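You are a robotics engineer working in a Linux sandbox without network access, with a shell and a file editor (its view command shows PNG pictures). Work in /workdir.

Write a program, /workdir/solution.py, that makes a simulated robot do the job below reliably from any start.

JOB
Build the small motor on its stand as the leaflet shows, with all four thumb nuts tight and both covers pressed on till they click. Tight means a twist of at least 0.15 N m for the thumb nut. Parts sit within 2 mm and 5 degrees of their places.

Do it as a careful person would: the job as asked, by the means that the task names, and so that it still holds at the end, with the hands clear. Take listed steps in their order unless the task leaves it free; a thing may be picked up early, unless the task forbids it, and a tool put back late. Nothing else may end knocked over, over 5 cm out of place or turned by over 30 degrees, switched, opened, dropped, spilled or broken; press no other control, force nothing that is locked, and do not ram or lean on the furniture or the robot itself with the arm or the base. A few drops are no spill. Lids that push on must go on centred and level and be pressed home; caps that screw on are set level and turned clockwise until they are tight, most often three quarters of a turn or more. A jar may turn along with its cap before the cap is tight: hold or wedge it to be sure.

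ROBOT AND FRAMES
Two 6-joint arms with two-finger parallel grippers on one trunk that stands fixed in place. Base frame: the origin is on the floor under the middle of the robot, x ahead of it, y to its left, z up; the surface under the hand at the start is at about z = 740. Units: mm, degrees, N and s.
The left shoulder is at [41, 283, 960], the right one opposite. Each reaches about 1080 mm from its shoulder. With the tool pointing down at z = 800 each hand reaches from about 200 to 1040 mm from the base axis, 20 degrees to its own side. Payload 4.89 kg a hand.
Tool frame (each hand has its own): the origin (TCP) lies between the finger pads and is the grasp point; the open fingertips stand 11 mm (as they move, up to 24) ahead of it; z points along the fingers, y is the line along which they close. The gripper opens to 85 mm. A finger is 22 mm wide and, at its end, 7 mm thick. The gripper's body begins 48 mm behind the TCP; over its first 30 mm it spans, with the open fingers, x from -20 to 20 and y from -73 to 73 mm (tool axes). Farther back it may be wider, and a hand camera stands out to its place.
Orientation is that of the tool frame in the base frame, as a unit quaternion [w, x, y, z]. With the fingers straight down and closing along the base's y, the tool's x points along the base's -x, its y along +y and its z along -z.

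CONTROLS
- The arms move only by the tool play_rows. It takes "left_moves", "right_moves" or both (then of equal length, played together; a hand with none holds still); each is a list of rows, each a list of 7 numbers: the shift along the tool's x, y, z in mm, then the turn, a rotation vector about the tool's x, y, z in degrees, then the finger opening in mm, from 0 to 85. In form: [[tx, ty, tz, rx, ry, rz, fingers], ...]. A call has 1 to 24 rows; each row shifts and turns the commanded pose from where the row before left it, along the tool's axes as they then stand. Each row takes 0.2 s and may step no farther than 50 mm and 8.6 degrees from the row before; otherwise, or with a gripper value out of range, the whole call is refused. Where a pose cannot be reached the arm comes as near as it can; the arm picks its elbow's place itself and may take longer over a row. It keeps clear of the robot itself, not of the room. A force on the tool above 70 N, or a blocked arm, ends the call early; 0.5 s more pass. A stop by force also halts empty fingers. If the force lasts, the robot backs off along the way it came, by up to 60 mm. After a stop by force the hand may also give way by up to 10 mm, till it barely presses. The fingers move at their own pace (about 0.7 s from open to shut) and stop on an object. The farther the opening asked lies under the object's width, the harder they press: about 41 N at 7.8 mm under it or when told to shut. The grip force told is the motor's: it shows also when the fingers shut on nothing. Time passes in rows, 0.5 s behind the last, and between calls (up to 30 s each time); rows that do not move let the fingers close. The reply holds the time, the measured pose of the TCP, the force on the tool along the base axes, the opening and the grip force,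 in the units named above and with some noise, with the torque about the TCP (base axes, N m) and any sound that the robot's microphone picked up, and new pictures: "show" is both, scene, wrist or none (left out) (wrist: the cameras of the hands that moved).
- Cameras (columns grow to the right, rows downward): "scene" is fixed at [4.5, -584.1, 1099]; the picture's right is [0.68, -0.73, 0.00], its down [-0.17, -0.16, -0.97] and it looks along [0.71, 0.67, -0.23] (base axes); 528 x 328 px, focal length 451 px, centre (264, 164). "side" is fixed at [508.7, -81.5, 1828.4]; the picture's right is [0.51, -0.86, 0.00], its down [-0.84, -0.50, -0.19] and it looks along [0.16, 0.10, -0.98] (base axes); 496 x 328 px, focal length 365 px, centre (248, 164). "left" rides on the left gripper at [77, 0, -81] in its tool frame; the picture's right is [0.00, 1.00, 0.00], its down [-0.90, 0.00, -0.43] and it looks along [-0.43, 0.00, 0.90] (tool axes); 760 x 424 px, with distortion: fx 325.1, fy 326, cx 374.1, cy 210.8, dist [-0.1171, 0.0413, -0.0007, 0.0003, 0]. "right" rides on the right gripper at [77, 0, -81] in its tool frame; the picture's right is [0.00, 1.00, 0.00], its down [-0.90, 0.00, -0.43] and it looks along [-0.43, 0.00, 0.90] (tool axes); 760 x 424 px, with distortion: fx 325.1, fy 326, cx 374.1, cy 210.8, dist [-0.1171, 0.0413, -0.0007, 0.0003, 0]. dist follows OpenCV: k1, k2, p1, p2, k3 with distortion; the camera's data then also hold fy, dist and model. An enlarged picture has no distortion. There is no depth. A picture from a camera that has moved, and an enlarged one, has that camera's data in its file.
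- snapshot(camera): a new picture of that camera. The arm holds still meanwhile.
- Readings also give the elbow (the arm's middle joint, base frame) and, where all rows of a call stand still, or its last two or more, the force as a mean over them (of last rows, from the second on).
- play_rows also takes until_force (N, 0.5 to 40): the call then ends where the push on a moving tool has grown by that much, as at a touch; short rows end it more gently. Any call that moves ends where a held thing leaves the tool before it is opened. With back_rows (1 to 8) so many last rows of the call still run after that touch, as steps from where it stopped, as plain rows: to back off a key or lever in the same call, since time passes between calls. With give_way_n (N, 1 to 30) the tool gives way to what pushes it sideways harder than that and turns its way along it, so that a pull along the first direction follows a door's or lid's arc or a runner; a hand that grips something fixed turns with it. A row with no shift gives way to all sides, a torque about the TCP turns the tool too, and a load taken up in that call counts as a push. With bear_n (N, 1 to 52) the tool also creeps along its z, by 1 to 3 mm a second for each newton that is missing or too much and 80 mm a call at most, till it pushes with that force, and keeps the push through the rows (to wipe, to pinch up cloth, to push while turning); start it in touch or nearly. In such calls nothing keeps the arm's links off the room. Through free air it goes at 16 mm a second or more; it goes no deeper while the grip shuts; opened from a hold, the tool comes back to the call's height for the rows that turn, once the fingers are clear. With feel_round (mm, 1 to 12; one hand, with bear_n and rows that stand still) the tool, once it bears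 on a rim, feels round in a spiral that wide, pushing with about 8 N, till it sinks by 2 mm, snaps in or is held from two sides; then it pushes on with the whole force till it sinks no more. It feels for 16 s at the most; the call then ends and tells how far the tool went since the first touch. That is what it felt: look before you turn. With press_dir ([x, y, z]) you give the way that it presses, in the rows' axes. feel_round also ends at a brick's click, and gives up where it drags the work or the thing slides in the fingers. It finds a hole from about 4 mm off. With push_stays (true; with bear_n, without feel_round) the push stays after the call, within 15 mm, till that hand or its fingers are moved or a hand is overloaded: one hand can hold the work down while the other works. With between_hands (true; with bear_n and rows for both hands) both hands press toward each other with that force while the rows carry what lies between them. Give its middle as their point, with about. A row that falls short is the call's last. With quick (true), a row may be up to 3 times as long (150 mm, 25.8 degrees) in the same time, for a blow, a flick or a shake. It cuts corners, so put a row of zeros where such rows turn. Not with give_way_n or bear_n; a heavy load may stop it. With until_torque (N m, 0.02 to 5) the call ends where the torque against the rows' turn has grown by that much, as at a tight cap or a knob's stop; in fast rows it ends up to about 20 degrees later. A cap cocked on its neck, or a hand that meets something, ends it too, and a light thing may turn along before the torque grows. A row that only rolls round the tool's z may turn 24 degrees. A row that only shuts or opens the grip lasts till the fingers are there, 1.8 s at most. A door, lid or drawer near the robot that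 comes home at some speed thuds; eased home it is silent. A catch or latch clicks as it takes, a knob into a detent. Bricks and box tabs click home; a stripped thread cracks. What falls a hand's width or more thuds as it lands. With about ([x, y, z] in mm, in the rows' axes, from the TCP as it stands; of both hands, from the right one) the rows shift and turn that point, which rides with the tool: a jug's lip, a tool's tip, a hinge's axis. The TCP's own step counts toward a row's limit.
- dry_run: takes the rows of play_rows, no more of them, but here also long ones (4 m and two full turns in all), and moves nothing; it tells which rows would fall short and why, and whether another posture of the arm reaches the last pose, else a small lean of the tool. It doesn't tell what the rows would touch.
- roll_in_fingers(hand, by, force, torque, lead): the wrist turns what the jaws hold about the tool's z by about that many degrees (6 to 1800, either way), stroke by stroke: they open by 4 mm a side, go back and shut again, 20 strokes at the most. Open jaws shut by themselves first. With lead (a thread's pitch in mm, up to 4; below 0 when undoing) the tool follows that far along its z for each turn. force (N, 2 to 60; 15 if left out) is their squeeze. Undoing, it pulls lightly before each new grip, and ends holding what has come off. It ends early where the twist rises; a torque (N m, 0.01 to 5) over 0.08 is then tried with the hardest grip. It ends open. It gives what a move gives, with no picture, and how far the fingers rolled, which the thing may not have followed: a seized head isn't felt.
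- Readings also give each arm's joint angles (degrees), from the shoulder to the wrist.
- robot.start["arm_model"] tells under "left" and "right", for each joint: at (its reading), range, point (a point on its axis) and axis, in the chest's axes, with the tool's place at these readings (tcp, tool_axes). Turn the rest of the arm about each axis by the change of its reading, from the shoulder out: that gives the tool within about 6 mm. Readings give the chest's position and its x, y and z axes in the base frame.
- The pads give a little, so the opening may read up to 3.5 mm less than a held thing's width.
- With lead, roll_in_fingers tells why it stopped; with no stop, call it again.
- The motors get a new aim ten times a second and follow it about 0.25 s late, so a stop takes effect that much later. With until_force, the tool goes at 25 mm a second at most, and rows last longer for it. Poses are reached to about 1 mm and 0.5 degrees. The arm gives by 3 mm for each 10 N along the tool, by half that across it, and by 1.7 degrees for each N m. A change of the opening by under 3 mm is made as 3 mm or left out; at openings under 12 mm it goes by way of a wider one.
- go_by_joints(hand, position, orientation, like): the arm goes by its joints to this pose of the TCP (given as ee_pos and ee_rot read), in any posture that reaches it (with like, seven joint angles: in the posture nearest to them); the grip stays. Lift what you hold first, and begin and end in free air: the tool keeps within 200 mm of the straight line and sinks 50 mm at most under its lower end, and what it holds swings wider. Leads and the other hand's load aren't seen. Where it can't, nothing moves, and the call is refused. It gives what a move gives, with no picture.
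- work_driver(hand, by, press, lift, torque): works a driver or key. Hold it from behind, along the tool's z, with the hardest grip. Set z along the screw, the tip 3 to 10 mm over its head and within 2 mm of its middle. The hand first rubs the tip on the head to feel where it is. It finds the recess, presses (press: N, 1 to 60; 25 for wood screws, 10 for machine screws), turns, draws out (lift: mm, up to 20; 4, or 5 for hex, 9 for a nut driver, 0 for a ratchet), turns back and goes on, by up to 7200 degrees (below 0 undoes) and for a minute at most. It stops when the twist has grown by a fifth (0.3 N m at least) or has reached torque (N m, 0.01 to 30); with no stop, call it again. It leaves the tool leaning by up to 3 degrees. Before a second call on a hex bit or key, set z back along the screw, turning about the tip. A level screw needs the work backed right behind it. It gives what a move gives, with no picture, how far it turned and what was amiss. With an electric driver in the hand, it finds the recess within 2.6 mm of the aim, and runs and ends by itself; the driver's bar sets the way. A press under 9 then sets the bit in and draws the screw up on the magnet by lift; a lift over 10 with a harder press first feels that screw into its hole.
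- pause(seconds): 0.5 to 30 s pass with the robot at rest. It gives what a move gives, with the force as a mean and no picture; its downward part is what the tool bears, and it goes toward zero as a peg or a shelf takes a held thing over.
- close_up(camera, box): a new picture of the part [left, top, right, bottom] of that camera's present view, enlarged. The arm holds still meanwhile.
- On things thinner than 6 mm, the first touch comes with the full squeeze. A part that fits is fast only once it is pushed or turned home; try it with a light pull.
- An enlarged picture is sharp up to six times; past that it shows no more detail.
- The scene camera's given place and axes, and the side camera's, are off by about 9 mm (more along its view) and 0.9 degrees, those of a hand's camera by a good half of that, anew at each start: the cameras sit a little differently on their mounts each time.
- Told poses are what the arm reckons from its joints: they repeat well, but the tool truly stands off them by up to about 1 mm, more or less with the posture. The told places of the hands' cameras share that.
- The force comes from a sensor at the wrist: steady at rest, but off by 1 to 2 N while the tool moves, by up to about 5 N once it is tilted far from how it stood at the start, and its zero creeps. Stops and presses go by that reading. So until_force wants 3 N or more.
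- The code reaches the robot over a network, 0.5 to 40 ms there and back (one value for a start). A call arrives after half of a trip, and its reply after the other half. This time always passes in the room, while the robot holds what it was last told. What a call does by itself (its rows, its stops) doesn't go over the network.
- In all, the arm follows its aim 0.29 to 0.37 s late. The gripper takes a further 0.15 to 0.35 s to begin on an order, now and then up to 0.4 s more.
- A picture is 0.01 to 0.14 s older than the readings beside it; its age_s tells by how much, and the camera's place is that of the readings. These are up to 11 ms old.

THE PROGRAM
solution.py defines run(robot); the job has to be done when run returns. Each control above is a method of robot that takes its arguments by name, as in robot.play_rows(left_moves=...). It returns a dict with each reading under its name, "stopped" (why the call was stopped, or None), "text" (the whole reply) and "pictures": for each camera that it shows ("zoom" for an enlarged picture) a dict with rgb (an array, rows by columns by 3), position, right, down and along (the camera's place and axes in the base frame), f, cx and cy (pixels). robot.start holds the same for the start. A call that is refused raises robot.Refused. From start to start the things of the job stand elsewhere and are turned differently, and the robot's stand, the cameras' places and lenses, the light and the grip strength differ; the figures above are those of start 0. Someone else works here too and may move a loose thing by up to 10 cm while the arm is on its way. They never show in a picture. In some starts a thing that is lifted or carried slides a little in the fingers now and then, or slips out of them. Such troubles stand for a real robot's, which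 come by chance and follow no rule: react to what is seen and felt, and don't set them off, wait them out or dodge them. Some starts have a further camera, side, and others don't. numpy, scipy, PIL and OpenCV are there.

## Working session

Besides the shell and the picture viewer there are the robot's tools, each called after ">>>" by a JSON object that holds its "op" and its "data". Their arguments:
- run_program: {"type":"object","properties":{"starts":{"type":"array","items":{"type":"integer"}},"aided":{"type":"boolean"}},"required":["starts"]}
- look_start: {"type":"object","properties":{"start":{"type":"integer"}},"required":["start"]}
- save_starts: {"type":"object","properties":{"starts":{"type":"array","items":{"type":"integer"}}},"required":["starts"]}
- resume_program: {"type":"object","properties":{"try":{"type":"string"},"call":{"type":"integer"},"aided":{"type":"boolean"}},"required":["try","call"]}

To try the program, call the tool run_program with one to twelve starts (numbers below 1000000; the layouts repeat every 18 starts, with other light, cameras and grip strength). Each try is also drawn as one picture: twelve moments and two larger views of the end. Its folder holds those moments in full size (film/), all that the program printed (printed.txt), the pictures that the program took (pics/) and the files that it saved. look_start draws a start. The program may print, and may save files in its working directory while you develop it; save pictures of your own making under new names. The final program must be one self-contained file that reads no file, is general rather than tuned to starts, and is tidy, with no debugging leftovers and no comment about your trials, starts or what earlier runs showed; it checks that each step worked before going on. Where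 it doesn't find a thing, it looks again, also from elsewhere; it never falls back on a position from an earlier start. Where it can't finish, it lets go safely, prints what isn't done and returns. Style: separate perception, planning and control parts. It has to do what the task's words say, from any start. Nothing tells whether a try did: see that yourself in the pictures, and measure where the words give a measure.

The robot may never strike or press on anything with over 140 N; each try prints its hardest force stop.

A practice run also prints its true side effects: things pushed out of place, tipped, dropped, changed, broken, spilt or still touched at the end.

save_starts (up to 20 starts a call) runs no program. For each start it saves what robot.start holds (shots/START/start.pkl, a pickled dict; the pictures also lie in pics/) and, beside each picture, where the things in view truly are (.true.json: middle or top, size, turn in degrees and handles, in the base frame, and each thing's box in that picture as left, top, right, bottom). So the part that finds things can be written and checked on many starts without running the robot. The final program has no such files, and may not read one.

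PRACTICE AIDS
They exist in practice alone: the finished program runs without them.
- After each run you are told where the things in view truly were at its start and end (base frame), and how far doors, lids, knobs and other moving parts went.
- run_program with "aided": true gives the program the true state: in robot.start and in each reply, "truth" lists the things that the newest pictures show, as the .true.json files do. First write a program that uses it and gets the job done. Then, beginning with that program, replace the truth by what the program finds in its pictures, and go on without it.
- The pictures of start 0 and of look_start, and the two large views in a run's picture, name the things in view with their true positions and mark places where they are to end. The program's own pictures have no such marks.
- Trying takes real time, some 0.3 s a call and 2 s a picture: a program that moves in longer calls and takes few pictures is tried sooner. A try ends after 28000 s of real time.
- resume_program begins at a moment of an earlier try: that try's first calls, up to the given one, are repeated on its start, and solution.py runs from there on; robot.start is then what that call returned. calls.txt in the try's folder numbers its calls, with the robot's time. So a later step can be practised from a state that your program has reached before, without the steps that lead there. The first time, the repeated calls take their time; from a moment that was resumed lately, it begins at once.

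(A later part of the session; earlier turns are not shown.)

```bash
cd /workdir && ls dev dev/src runs && wc -l dev/src/*
```

```text
dev:
base.py
build.py
cal0.py
cal1.py
cal2.py
cal_left.pkl
dbg.py
dbg0.py
dims.py
dims2.py
fingers.pkl
lib.py
mont.py
pm.py
src
stands.py
t_col.py
t_det.py
t_ik.py
t_p2.py
t_post.py
t_v.py
truth.py
x1.py

dev/src:
10_geometry.py
20_models.py
30_vision.py
35_detect.py
40_planning.py
50_control.py
60_job.py

runs:
002_start0
003_start0
004_start0
005_start0
006_start0
007_start10
007_start3
008_start0
009_start0
010_start0
011_start0
012_start0
013_start1
013_start2
014_start1
015_start1
  202 dev/src/10_geometry.py
  162 dev/src/20_models.py
  209 dev/src/30_vision.py
  186 dev/src/35_detect.py
  179 dev/src/40_planning.py
  109 dev/src/50_control.py
  329 dev/src/60_job.py
 1376 total
```

```bash
cd /workdir && cat dev/src/10_geometry.py dev/src/20_models.py dev/src/40_planning.py dev/src/50_control.py
```

```text
"""Builds the small motor on its stand, step by step as its leaflet shows.

Perception fits edge models of the parts to pictures of the hand cameras, planning picks the arm
and the grip for each part, and control moves the arms and feels each part home.
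Units: mm, degrees, N, in the robot's base frame unless said otherwise.
"""
import functools
import itertools
from dataclasses import dataclass, field

import cv2
import numpy as np
from scipy import ndimage
from scipy.spatial.transform import Rotation

# =================================================================================================
# Geometry
# =================================================================================================

UP = np.array([0.0, 0.0, 1.0])
TABLE_Z = 740.0


def vec(*values):
    return np.array(values, float)


def turn(x=0.0, y=0.0, z=0.0):
    """The rotation matrix of a rotation vector given in degrees."""
    return cv2.Rodrigues(np.radians(vec(x, y, z)))[0]


def turn_vector(R):
    return np.degrees(Rotation.from_matrix(R).as_rotvec())


def wrap(angle, period=360.0):
    return (angle + period / 2) % period - period / 2


def unit(v):
    return v / np.maximum(np.linalg.norm(v, axis=-1, keepdims=True), 1e-9)


class Pose:
    """A frame: its origin p and its axes, the columns of R."""

    def __init__(self, p=(0, 0, 0), R=None):
        self.p = np.array(p, float)
        self.R = np.eye(3) if R is None else R

    def __matmul__(self, other):
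        return Pose(self.apply(other.p), self.R @ other.R)

    def apply(self, points):
        return np.asarray(points, float) @ self.R.T + self.p

    def local(self, points):
        return (np.asarray(points, float) - self.p) @ self.R

    def inverse(self):
        return Pose(-self.p @ self.R, self.R.T)

    def shifted(self, shift):
        return Pose(self.p + shift, self.R)

    def raised(self, height):
        return self.shifted(UP * height)

    def nudged(self, step):
        """Shifted by step[:3] and turned by step[3:] about its origin, along the parent's axes."""
        return Pose(self.p + step[:3], turn(*step[3:6]) @ self.R)

    @property
    def yaw(self):
        return float(np.degrees(np.arctan2(self.R[1, 0], self.R[0, 0])))

    @property
    def tilt(self):
        return float(np.degrees(np.arccos(np.clip(self.R[2, 2], -1, 1))))


def upright(p, yaw=0.0):
    return Pose(p, turn(z=yaw))


def hand_down(yaw=0.0, lean=0.0):
    """Tool axes with the fingers down, the camera looking toward yaw and the tips leant that way."""
    return turn(z=yaw) @ turn(y=180.0 - lean)


def hand_yaw(R):
    return float(np.degrees(np.arctan2(-R[0, 1], R[1, 1])))


def fingertip(opening):
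    """How far the fingertips stand ahead of the TCP; the linkage swings them out as they shut."""
    return np.sqrt(57.5 ** 2 - (opening / 2 - 5.5) ** 2) - 33.0


# =================================================================================================
# Shapes: solids that know their own edges and what they hide
# =================================================================================================

def ring(radius, z, at=(0, 0), arc=(0, 360)):
    """Points and tangents along a level circle."""
    count = int(np.clip(radius * 5, 28, 110) * (arc[1] - arc[0]) / 360) + 1
    a = np.radians(arc[0] + (arc[1] - arc[0]) * (np.arange(count) + 0.5) / count)
    c, s = np.cos(a), np.sin(a)
    return np.column_stack([at[0] + radius * c, at[1] + radius * s, z + 0 * a, -s, c, 0 * a])


def line(a, b, spacing=1.5):
    """Points and tangents along a straight edge."""
    a, b = vec(*a), vec(*b)
    count = max(3, int(np.linalg.norm(b - a) / spacing))
    t = (np.arange(count)[:, None] + 0.5) / count
    return np.hstack([a + t * (b - a), np.tile(unit(b - a), (count, 1))])


def frame(half_x, half_y, z, at=(0, 0), corner=0.0, spacing=1.5):
    """Points and tangents round a level rectangle, with rounded corners if they are large."""
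    x, y, edges = half_x - corner, half_y - corner, []
    for s in (-1, 1):
        edges.append(line((at[0] - x, at[1] + s * half_y, z), (at[0] + x, at[1] + s * half_y, z), spacing))
        edges.append(line((at[0] + s * half_x, at[1] - y, z), (at[0] + s * half_x, at[1] + y, z), spacing))
    if corner > 3:
        for k, (sx, sy) in enumerate([(1, 1), (-1, 1), (-1, -1), (1, -1)]):
            edges.append(ring(corner, z, (at[0] + sx * x, at[1] + sy * y), (90 * k, 90 * k + 90)))
    return np.vstack(edges)


def prism_distance(across, z, low, high):
    """Signed distance to an upright prism, given the signed distance to its section."""
    along = np.maximum(low - z, z - high)
    return np.hypot(np.maximum(across, 0), np.maximum(along, 0)) + np.minimum(np.maximum(across, along), 0)


@dataclass
class Tube:
    """An upright cylinder, perhaps bored; with outline, its two sides count as edges."""
    radius: float
    low: float
    high: float
    bore: float = 0.0
    at: tuple = (0.0, 0.0)
    outline: bool = False

    def distance(self, p):
        r = np.hypot(p[..., 0] - self.at[0], p[..., 1] - self.at[1])
        across = np.maximum(r - self.radius, self.bore - r) if self.bore else r - self.radius
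        return prism_distance(across, p[..., 2], self.low, self.high)

    def hull(self):
        return np.vstack([ring(self.radius, z, self.at)[::2, :3] for z in (self.low, self.high)])

    def sides(self, eye):
        d = eye[:2] - self.at
        if not self.outline or np.hypot(*d) < self.radius + 8:
            return []
        toward, half = np.arctan2(d[1], d[0]), np.arccos(self.radius / np.hypot(*d))
        feet = [self.at + self.radius * vec(np.cos(a), np.sin(a)) for a in (toward - half, toward + half)]
        spacing = max(0.6, (self.high - self.low) / 24)
        return [line((*f, self.low + 0.8), (*f, self.high - 0.8), spacing) for f in feet]


@dataclass
class Block:
    """An upright box, its upright edges rounded by corner."""
    half_x: float
    half_y: float
    low: float
    high: float
    at: tuple = (0.0, 0.0)
    corner: float = 0.0

    def distance(self, p):
        dx = np.abs(p[..., 0] - self.at[0]) - self.half_x + self.corner
        dy = np.abs(p[..., 1] - self.at[1]) - self.half_y + self.corner
        across = np.hypot(np.maximum(dx, 0), np.maximum(dy, 0)) + np.minimum(np.maximum(dx, dy), 0)
        return prism_distance(across - self.corner, p[..., 2], self.low, self.high)

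    def hull(self):
        return np.array(list(itertools.product((self.at[0] - self.half_x, self.at[0] + self.half_x),
                                               (self.at[1] - self.half_y, self.at[1] + self.half_y),
                                               (self.low, self.high))), float)

    def sides(self, eye):
        return []


class Shape:
    """Edges to look for in a picture, and the solids that may hide them or stand in the way."""

    def __init__(self, edges=(), solids=()):
        self.edges, self.solids = list(edges), list(solids)

    def samples(self, eye):
        return np.vstack(self.edges + [e for solid in self.solids for e in solid.sides(eye)])

    def distance(self, points):
        return np.min([solid.distance(points) for solid in self.solids], axis=0)

# =================================================================================================
# Models of the parts, the fixtures and the hand. A part's origin is the middle of its foot.
# =================================================================================================

MAT, BLACK, GREY, GOLD, RED, BLUE, GREEN, UNKNOWN = range(8)


def annulus(inner, outer, z):
    """Points spread over a level ring or disc."""
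    return np.vstack([ring(r, z)[::3, :3] for r in np.linspace(inner, outer, 3)])


def panel(half_x, half_y, z, at=(0, 0)):
    """Points spread over a level rectangle."""
    return np.array([(at[0] + x, at[1] + y, z) for x in np.linspace(-half_x, half_x, 7)
                     for y in np.linspace(-half_y, half_y, 7)])


def wall(radius, low, high):
    """Points spread over the side of a cylinder."""
    return np.vstack([ring(radius, z)[::3, :3] for z in np.linspace(low, high, 3)])


def surround(half_x, half_y=None):
    """Points on the bench round a part."""
    return (ring(half_x, 0)[::2] if half_y is None else frame(half_x, half_y, 0, spacing=5))[:, :3]


def box_shape(half_x, half_y, height, more=()):
    posts = [line((x, y, 1), (x, y, height - 1)) for x in (-half_x + 0.15, half_x - 0.15)
             for y in (-half_y + 0.15, half_y - 0.15)]
    rims = [frame(half_x - 0.1, half_y - 0.1, z, corner=0.8, spacing=0.8) for z in (0.2, height - 0.2)]
    return Shape(rims + posts + list(more), [Block(half_x, half_y, 0, height)])


@dataclass(eq=False)
class Kind:
    """A kind of part: how it looks and how it is held."""
    name: str
    count: int
    shape: Shape
    height: float
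    radius: float  # of the circle that holds its footprint
    patches: list  # (points, colours, least share of the points that show one of the colours)
    widths: tuple  # between the pads, for a grip along its x and along its y; one value if round
    depth: float  # how far below its top the fingertips go
    period: float = 0.0  # the turn after which its outline repeats; 0 if round


RODS = [(35.0, 35.0), (35.0, -35.0), (-35.0, -35.0), (-35.0, 35.0)]
SCREWS = [(x, y) for x in (-6, 0, 6) for y in (-4, 4)]

BLOCK = Kind("terminal block", 1, box_shape(10, 9, 24, [ring(2, 24.6, at)[::2] for at in SCREWS]), 24.8, 13.5,
             [(frame(8.7, 7.7, 24)[:, :3], (GREEN,), 0.45),
              (np.array([(*at, 24.6) for at in SCREWS]), (GREY, MAT), 0.3), (surround(15, 14), (MAT,), 0.5)],
             (20.0, 18.0), 11.0, 180.0)
CAPACITOR = Kind("capacitor", 1, box_shape(13, 9, 26), 26.0, 16.0,
                 [(panel(11, 7, 26), (GOLD,), 0.9), (frame(13.2, 9.2, 22, spacing=3)[:, :3], (GOLD,), 0.0),
                  (surround(18, 14), (MAT,), 0.5)], (26.0, 18.0), 11.0, 180.0)
LID = Kind("terminal box lid", 1, box_shape(29.6, 14.3, 26), 26.0, 33.0,
           [(panel(27, 12, 26), (GREY,), 0.9), (surround(35, 20), (MAT,), 0.6)], (59.2, 28.6), 16.0, 180.0)
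BEARING = Kind("bearing", 2,
               Shape([ring(13.25, 9.6), ring(8.5, 9.6), ring(6.75, 10), ring(15.3, 10), ring(16, 9.2),
                      ring(16, 0.7)], [Tube(16, 0, 9.6, 6.1)]), 10.0, 16.0,
               [(annulus(10, 12, 10), (RED,), 0.6), (annulus(1, 4, 10), (BLACK, MAT, GREY), 0.6),
                (surround(22), (MAT,), 0.5)], (32.0,), 5.0)
STATOR = Kind("stator", 1,
              Shape([ring(36.8, 63.9), ring(39.6, 64), ring(20.8, 48.6)],
                    [Tube(41, 0, 62, 37), Tube(40, 0, 64, 37), Tube(37, 0, 48.5, 21), Tube(33, 48, 57, 24)]),
              64.0, 42.0,
              [(ring(38.5, 64)[:, :3], (BLUE,), 0.6), (annulus(26, 30, 58), (RED, GOLD, GREY, BLACK), 0.7),
               (surround(50), (MAT,), 0.5)], (82.5,), 24.0)
ROTOR = Kind("rotor", 1,
             Shape([ring(3.9, 132), ring(5, 130.8), ring(5.9, 114.4), ring(8.5, 94.2), ring(16.5, 82.1),
                    ring(19.9, 77), ring(20, 44)],
                   [Tube(5, 114, 131, outline=True), Tube(6, 94, 114, outline=True),
                    Tube(8.6, 82, 94, outline=True), Tube(16.5, 38, 82), Tube(20, 44, 77, outline=True),
                    Tube(6, 0, 38, outline=True)]), 132.0, 20.0,
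             [(annulus(10.5, 15.5, 82.3), (GREY,), 0.7), (wall(20.3, 50, 72), (BLACK, GREY, MAT), 0.0),
              (ring(24, 77)[::2, :3], (MAT,), 0.5), (annulus(1, 3, 132), (GREY, BLACK), 0.5)], (10.0,), 15.0)
SHIELD = Kind("rear end shield", 1,
              Shape([frame(44, 44, 11, corner=8, spacing=2), frame(44, 44, 3, corner=8, spacing=3),
                     ring(6.8, 21.6), ring(19.9, 23), ring(20.6, 22)] + [ring(2.7, 11, at) for at in RODS],
                    [Block(44, 44, 3, 11, corner=8), Tube(20.6, 11, 22.5, 6.9)]), 23.0, 59.0,
              [(frame(39, 39, 11, corner=14, spacing=4)[:, :3], (GREY,), 0.85), (annulus(10, 18, 23), (GREY,), 0.8),
               (annulus(0.5, 3, 22), (BLACK, MAT), 0.3), (surround(51, 51), (MAT,), 0.6)], (41.0, 41.0), 10.0, 90.0)
SLEEVE = Kind("spacer sleeve", 4,
              Shape([ring(6.1, 12), ring(6.45, 11.5), ring(2.85, 11.2), ring(6.45, 0.4)],
                    [Tube(6.45, 0, 11.7, 2.9, outline=True)]), 12.0, 6.5,
              [(annulus(1, 4.5, 12), (BLACK,), 0.8), (wall(6.6, 4, 9), (BLACK,), 0.0),
               (surround(11.5), (MAT,), 0.7)], (12.9,), 9.0)
NUT = Kind("thumb nut", 4,
           Shape([ring(2.85, 9.1), ring(3.55, 10), ring(10.2, 10), ring(10.7, 9.3), ring(10.7, 0.5)],
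                 [Tube(10.7, 0, 9.6, 2.9, outline=True)]), 10.0, 11.0,
           [(annulus(5, 9, 10), (GOLD,), 0.8), (surround(15.5), (MAT,), 0.7)], (21.4,), 8.0)
WHEEL = Kind("encoder wheel", 1,
             Shape([ring(5.05, 13.4), ring(8.4, 14), ring(9, 13.3), ring(16.9, 1.5), ring(9, 1.5)],
                   [Tube(9, 1.5, 13.6, 5.1, outline=True), Tube(17, 0, 1.5, 5.1)]), 14.0, 17.0,
             [(annulus(6.3, 7.7, 14), (GOLD,), 0.6), (annulus(11, 15.5, 1.5), (GREY, BLACK), 0.6),
              (surround(22), (MAT,), 0.5)], (18.0,), 9.0)
COVER = Kind("encoder cover", 1,
             Shape([ring(21.6, 36), ring(22.9, 34.8), ring(23, 0.2)], [Tube(23, 0, 35.3, outline=True)]), 36.0, 23.0,
             [(annulus(4, 20, 36), (BLACK,), 0.85), (wall(23.2, 6, 30), (BLACK,), 0.0), (surround(30), (MAT,), 0.6)],
             (46.0,), 16.0)
KINDS = [STATOR, SHIELD, ROTOR, COVER, LID, CAPACITOR, BEARING, WHEEL, BLOCK, NUT, SLEEVE]

# The stand's origin is the middle of the front end shield's upper face; the terminal box lies toward -x.
STAND_HEIGHT = 44.4
BOX_X = -72.2
ROD_TOP = 96.0
ROD_SOLIDS = [Tube(2.5, 0, ROD_TOP - 1.5, at=at, outline=True) for at in RODS]
STAND = Shape([frame(44, 44, 0, corner=8, spacing=2), ring(7.1, 0), ring(17.05, 7.5), ring(19.9, 7.4),
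               ring(35.4, 2.5)] + [ring(1.6, ROD_TOP - 0.2, at) for at in RODS],
              [Block(44, 44, -8, 0, corner=8), Tube(20, 0, 7.4, 16.5), Block(12, 27.4, 0, 8.7, (BOX_X, 0)),
               Block(15, 30, -8, 0, (BOX_X, 0)), Block(51, 51, -STAND_HEIGHT, -3),
               Block(97, 71, -STAND_HEIGHT, -33, (-30, 0))] + ROD_SOLIDS)
STAND_PATCHES = [(annulus(22, 40, 0), (GREY,), 0.8), (panel(7, 22, 8, (BOX_X, 0)), (BLACK,), 0.6),
                 (np.vstack([panel(1, 8, -3, (47.5 * s, 38 * t)) for s in (-1, 1) for t in (-1, 1)]
                            + [panel(8, 1, -3, (38 * s, 47.5 * t)) for s in (-1, 1) for t in (-1, 1)]),
                  (RED, GOLD), 0.4)]

POST = Kind("rotor rest", 1,
            Shape([ring(6, 43.3), ring(16, 43.3), frame(30, 30, 3)], [Tube(16, 0, 43, 6), Block(30, 30, 0, 3)]),
            43.3, 43.0,
            [(annulus(8.5, 14, 43.3), (GREY,), 0.8), (frame(25, 25, 3, spacing=4)[:, :3], (GREY,), 0.8),
             (annulus(0.5, 3, 43.3), (BLACK, MAT), 0.3), (surround(36, 36), (MAT,), 0.5)], (32.0,), 0.0, 90.0)

# The leaflet is a tent; its origin is the middle of the foot of its front, which leans back along +x.
< truncated lines 332-337 >
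...AFLET_FRONT.apply([(0, y, z) for y in (-208, 208) for z in range(10, 120, 8)]), (GREY,), 0.6),
    (LEAFLET_FRONT.apply([(0, y, z) for y in range(-200, 201, 25) for z in (20, 45, 70)]), (GREY,), 0.5),
    (np.array([(-7.0, y, 0) for y in range(-225, 226, 10)]), (MAT,), 0.6),
    (np.array([(x, y, 0.0) for x in (0, 4, 8, 12) for y in (-230, -224, 224, 230)]), (MAT,), 0.0)]

CAMERA_MOUNT = Pose((77.0, 0.0, -81.0), turn(y=-25.5) @ turn(z=90.0))  # in the tool frame, as told


def hand_solids(opening):
    """The gripper's pads, finger links, body and camera, in the tool frame."""
    half, tip, solids = opening / 2, fingertip(opening), []
    for s in (-1, 1):
        solids += [Block(11, 3.75, tip - 37.5, tip, (0, s * (half + 3.75))),
                   Block(8, 4, tip - 38, tip - 7, (0, s * (half + 11))),
                   Block(14, 15, tip - 58, tip - 37, (0, s * (half + 17)))]
    reach = max(half + 32, 62)
    return solids + [Block(20, max(half + 14, 22), -70, tip - 39), Block(14, reach, -100, tip - 52),
                     Block(20, 43, -100, -66), Tube(39, -150, -92), Block(14, 20, -115, -80, (-40, 0)),
                     Block(17, 16, -108, -73, (79, 0)), Block(18, 12, -118, -92, (50, 0))]


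def pad_shape(opening):
    """The bright side faces of the two pads, as the hand's own camera sees them."""
    half, tip, edges = opening / 2, fingertip(opening), []
    for s in (-1, 1):
        edges += [line((11, s * (half + y), tip - 34), (11, s * (half + y), tip - 6), 1.0) for y in (1.55, 6.8)]
        edges += [line((11, s * (half + 2), tip - z), (11, s * (half + 6.4), tip - z), 0.4) for z in (2.25, 36.3)]
    return Shape(edges, [Block(1, 1, -1, 0)])

# =================================================================================================
# Planning: where the parts go, what the arms reach, and how to hold a part
# =================================================================================================

@dataclass(eq=False)
class Seat:
    """A part's place in the stand's frame."""
    kind: Kind
    at: tuple
    entry: float  # how far above its place the part first meets the motor
    yaw: float = 0.0
    let_go: float = 0.0  # how far above its place the fingers have to leave it

    def pose(self, stand):
        return stand @ upright(self.at, self.yaw)


SEATS = ([Seat(BLOCK, (BOX_X, -14.5, -3.3), 12.1, -90.0), Seat(CAPACITOR, (BOX_X, 11.5, -3.3), 12.1, -90.0),
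          Seat(LID, (BOX_X, 0, 1.5), 9.0, -90.0),
          Seat(BEARING, (0, 0, 0), 7.5, let_go=3.5), Seat(STATOR, (0, 0, 0), 2.5), Seat(ROTOR, (0, 0, -28), 38.0),
          Seat(BEARING, (0, 0, 66), 38.0), Seat(SHIELD, (0, 0, 61), 32.0)]
         + [Seat(SLEEVE, (*at, 72), 24.0) for at in RODS] + [Seat(NUT, (*at, 84), 12.0) for at in RODS]
         + [Seat(WHEEL, (0, 0, 86), 18.0), Seat(COVER, (0, 0, 72), 12.0)])

SIDES = {"left": 1.0, "right": -1.0}
UPPER_ARM, FOREARM, WRIST_OFFSET, WRIST_LINK, WRIST_TO_TCP = 425.0, 392.0, 134.0, 100.0, 242.0


def arm_posture(side, tool):
    """For a tool pose: the reach to spare, the wrist's roll, and points along the forearm and wrist."""
    sign = SIDES[side]
    shoulder = vec(60, 420 * sign, 960)
    wrist = tool.p - WRIST_TO_TCP * tool.R[:, 2]
    d = wrist - shoulder
    bearing = np.arctan2(d[1], d[0]) + sign * np.arcsin(min(WRIST_OFFSET / np.hypot(d[0], d[1]), 1))
    left = vec(-np.sin(bearing), np.cos(bearing), 0)
    link = unit(np.cross(tool.R[:, 2], left))
    bend = wrist - WRIST_LINK * link
    end = bend + sign * WRIST_OFFSET * left
    span = np.linalg.norm(end - shoulder)
    along = (end - shoulder) / span
    foot = (span ** 2 + UPPER_ARM ** 2 - FOREARM ** 2) / (2 * span)
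    elbow = shoulder + foot * along + np.sqrt(max(UPPER_ARM ** 2 - foot ** 2, 0)) * np.cross(along, left)
    roll = np.degrees(np.arctan2(-link @ tool.R[:, 1], -link @ tool.R[:, 0]))
    knots = [elbow, end, bend, wrist, tool.p - 150 * tool.R[:, 2]]
    links = np.vstack([np.linspace(a, b, n) for a, b, n in zip(knots, knots[1:], (12, 5, 4, 4))])
    return UPPER_ARM + FOREARM - span, roll, links


def reaches(side, tool, spare=6.0):
    margin, roll, _ = arm_posture(side, tool)
    return margin >= spare and abs(roll) <= 166


@functools.lru_cache(None)
def hand_points(opening):
    """Points over the outside of the hand, in the tool frame."""
    points = []
    for k, solid in enumerate(hand_solids(opening)):
        spacing = 5.5 if k < 6 else 10.0
        for z in np.linspace(solid.low, solid.high, int((solid.high - solid.low) / (1.8 * spacing)) + 2):
            if isinstance(solid, Tube):
                points.append(ring(solid.radius, z)[::4, :3])
            else:
                points += [frame(solid.half_x, solid.half_y, z, solid.at, spacing=spacing)[:, :3], solid.hull()]
    return np.unique(np.vstack(points).round(1), axis=0)


def clearance(side, tool, opening, obstacles, enough=25.0):
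    """The least distance from the hand and the arm to the obstacles."""
    hand = tool.apply(hand_points(round(opening)))
    links = arm_posture(side, tool)[2]
    least = min(enough, hand[hand[:, 2].argsort()[len(hand) // 4], 2] - TABLE_Z)
    for shape, pose in obstacles:
        least = min(least, shape.distance(pose.local(links)).min() - 55)
        if shape.distance(pose.local(tool.p - 45 * tool.R[:, 2])) < 125 + least:
            least = min(least, shape.distance(pose.local(hand)).min())
    return least


def way(side, a, b, count):
    """Tool poses from a to b, turning the way round that the wrist's range allows."""
    yaws = [hand_yaw(pose.R) for pose in (a, b)]
    leans = [turn(z=-yaw) @ pose.R for yaw, pose in zip(yaws, (a, b))]
    swing = wrap(yaws[1] - yaws[0])
    roll = arm_posture(side, b)[1] - arm_posture(side, a)[1]
    swing += 360 * round((roll - swing) / 360)
    tip = turn_vector(leans[1] @ leans[0].T)
    count = count(np.hypot(abs(swing) + np.linalg.norm(tip) / 2, np.linalg.norm(tip))) if callable(count) else count
    return [Pose(a.p + s * (b.p - a.p), turn(z=yaws[0] + s * swing) @ turn(*(s * tip)) @ leans[0])
            for s in np.arange(1, count + 1) / count]


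@dataclass
class Grip:
    """A way to hold a part: the part's pose in the tool frame, and its width between the pads."""
    side: str
    lean: float
    held: Pose
    width: float

    @property
    def opening(self):
        return min(self.width + 14, 85.0)

    def tool(self, part_pose):
        return part_pose @ self.held.inverse()


def make_grip(side, kind, yaw, lean, aside=0.0):
    """A grip from above, with the hand turned by yaw against the part and shifted aside along its x."""
    width = kind.widths[0] if len(kind.widths) == 1 or abs(wrap(yaw, 180)) > 45 else kind.widths[1]
    R, offset = hand_down(yaw, lean), min(6.0, lean / 3) + aside
    height = kind.height - kind.depth + (11 - offset) * np.sin(np.radians(lean))
    tool = Pose(UP * height - R @ vec(offset, 0, fingertip(width)), R)
    return Grip(side, lean, tool.inverse(), width)


CARRY_Z = 900.0  # a carried part's foot passes above all that stands on the bench
HOVER_Z = 928.0  # and so do an empty hand's tips, with its TCP at this height
LEANS = (0.0, 4.0, 8.0, 14.0, 22.0, 30.0, 36.0)


def lifted(part_pose, height=CARRY_Z):
    return part_pose.raised(max(height - part_pose.p[2], 12.0))


def stance_cost(grip, part_pose, obstacles, opening, least=2.0):
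    """How awkward it is to hold a part at this pose, coming from above; None if it can't be done."""
    low, high = grip.tool(part_pose), grip.tool(lifted(part_pose))
    if not (reaches(grip.side, low) and reaches(grip.side, high, 3.0)):
        return None
    room = min(clearance(grip.side, low, opening, obstacles),
               clearance(grip.side, high, opening, obstacles) + 10)
    if room < least:
        return None
    return 60 / (room + 1) + abs(hand_yaw(low.R)) / 45 + 30 / (arm_posture(grip.side, low)[0] + 5)


def best_stance(grip, part_pose, yaws, obstacles, opening):
    """Of the part's pose turned by each of the yaws, the least awkward: (cost, pose), or None."""
    best = None
    for yaw in sorted(yaws, key=lambda y: abs(wrap(y))):
        pose = part_pose.nudged(vec(0, 0, 0, 0, 0, yaw))
        if best is None or abs(hand_yaw(grip.tool(pose).R)) / 45 + 2.3 < best[0]:
            cost = stance_cost(grip, pose, obstacles, opening)
            if cost is not None and (best is None or cost < best[0]):
                best = (cost, pose)
    return best


@dataclass
class Plan:
    grip: Grip
    source: Pose  # of the part; a round one counts as turned so as to suit the grip
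    goal: Pose
    cost: float


def plan_carry(part, goal, goal_yaws, at_source, at_goal, sides=SIDES, leans=LEANS):
    """The best way for one hand to take a part to the goal, turned by one of goal_yaws; None if there is none."""
    kind, best = part.kind, None
    source_yaws = (0.0,) if kind.period else np.arange(-165, 166, 15) - part.pose.yaw
    for lean, side in itertools.product(leans, sides):
        if best is not None and lean / 3 + 4.6 > best.cost:
            break
        for yaw, aside in itertools.product((0, 90, 180, 270) if kind.period else (0,), (0.0, -4.0, 4.0)):
            if aside and kind not in (BLOCK, CAPACITOR):
                continue
            grip = make_grip(side, kind, yaw, lean, aside)
            end = best_stance(grip, goal, goal_yaws, at_goal, min(grip.width + 8, 85))
            start = end and best_stance(grip, part.pose, source_yaws, at_source, grip.opening)
            if start:
                cost = start[0] + end[0] + lean / 3 + abs(aside) / 2
                path = way(side, grip.tool(lifted(start[1])), grip.tool(lifted(end[1])), 8)
                if (best is None or cost < best.cost) and all(reaches(side, pose, 1.0) for pose in path):
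                    best = Plan(grip, start[1], end[1], cost)
    return best

# =================================================================================================
# Control: one arm with its gripper and camera
# =================================================================================================

STILL = np.zeros(6)


class Trouble(Exception):
    """A step went wrong in a way that the caller may put right."""


class Dropped(Trouble):
    """The held part has left the fingers."""


class Arm:
    def __init__(self, robot, side):
        self.robot, self.side = robot, side
        self.lens = robot.start["pictures"][side]
        self.mount = Pose()  # the camera's true pose against its told one
        self.bias = np.zeros(3)  # the TCP as the camera's data tell it, against the arm's reading
        self.stand = None  # the stand as this arm sees it
        self.holding = 0.0  # the width of what the fingers hold
        self.chance = np.random.default_rng(0)
        self.take(robot.start)
        self.opening = min(self.width, 85.0)
        self.view(self.lens)

    def take(self, reply):
        w, x, y, z = reply[f"{self.side}_ee_rot"]
        self.reading = Pose(reply[f"{self.side}_ee_pos"], Rotation.from_quat([x, y, z, w]).as_matrix())
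        self.force = vec(*reply[f"{self.side}_ft_force"])
        self.torque = vec(*reply[f"{self.side}_wrist_torque"])
        self.width = reply[f"{self.side}_width"]
        self.reply = reply
        return reply

    @property
    def tool(self):
        return self.reading.shifted(self.bias)

    def play(self, rows, **options):
        """Plays rows of shift and turn; returns why they were stopped, or None."""
        for first in range(0, len(rows), 24):
            moves = [[float(v) for v in (*row, self.opening)] for row in rows[first:first + 24]]
            stopped = self.take(self.robot.play_rows(**{f"{self.side}_moves": moves}, **options))["stopped"]
            if self.holding and (self.width < self.holding - 4 or "left the tool" in (stopped or "")):
                self.holding = 0.0
                raise Dropped("it slipped out of the fingers")
            if stopped:
                return stopped
        return None

    def wait(self, rows=2, **options):
        return self.play([STILL] * rows, **options)

    def move(self, *targets, step=45.0, rest=1, **options):
        """Moves the tool straight from target to target, by at most step mm a row, and lets it come to rest."""
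        here, rows = self.tool, []
        for target in targets:
            distance = np.linalg.norm(target.p - here.p)
            for pose in way(self.side, here, target, lambda swing: int(max(distance / step, swing / 8.4)) + 1):
                rows.append(np.concatenate([here.local(pose.p), turn_vector(here.R.T @ pose.R)]))
                here = pose
        return self.play(rows + [STILL] * rest, **options)

    def shift(self, shift, step=45.0, **options):
        """Shifts the commanded pose along the base axes, whatever the tool bears against."""
        count = int(np.linalg.norm(shift) / step) + 1
        return self.play([np.concatenate([self.tool.R.T @ shift / count, np.zeros(3)])] * count, **options)

    def settle(self, target, within=0.35, tries=6):
        """The joints move in small steps, so the tool is nudged until it happens to stand close enough."""
        for k in range(tries):
            miss = target.p - self.tool.p
            twist = turn_vector(self.tool.R.T @ target.R)
            if np.hypot(*miss[:2]) < within and abs(miss[2]) < 1.0 and np.linalg.norm(twist) < 0.4:
                return
            gain, dither = (1.0, 0.0) if k == 0 else (0.6, 0.06)
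            twist = gain * twist + dither * self.chance.normal(size=3)
            self.play([np.concatenate([gain * self.tool.R.T @ miss, twist])])

    def set_opening(self, opening, rest=0):
        self.opening, self.holding = float(np.clip(opening, 0, 85)), 0.0
        self.wait(1 + rest)

    def view(self, picture):
        view = View(picture, self.mount)
        view.tool = view.told @ CAMERA_MOUNT.inverse()
        view.screens = [(Shape([], hand_solids(self.width)[:8]), view.tool)]
        self.bias = view.tool.p - self.reading.p
        return view

    def snapshot(self):
        return self.view(self.robot.snapshot(camera=self.side)["pictures"][self.side])

    def close_up(self, box):
        return self.view(self.robot.close_up(camera=self.side, box=[int(v) for v in box])["pictures"]["zoom"])

    def look_at(self, points, margin=6.0):
        """An enlarged picture that shows these points and so many mm around them."""
        view = View(self.lens)
        view.pose = self.tool @ CAMERA_MOUNT @ self.mount
        pixels, size = view.project(points), vec(*view.rgb.shape[1::-1])
        low, high = pixels.min(0), pixels.max(0)
        share = np.clip(((high - low + 2 * margin * view.scale(np.mean(points, 0))) / size).max(), 1 / 5.5, 0.95)
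        corner = np.clip((low + high - share * size) / 2, 0, size - share * size)
        return self.close_up([*corner, *(corner + share * size)])
```

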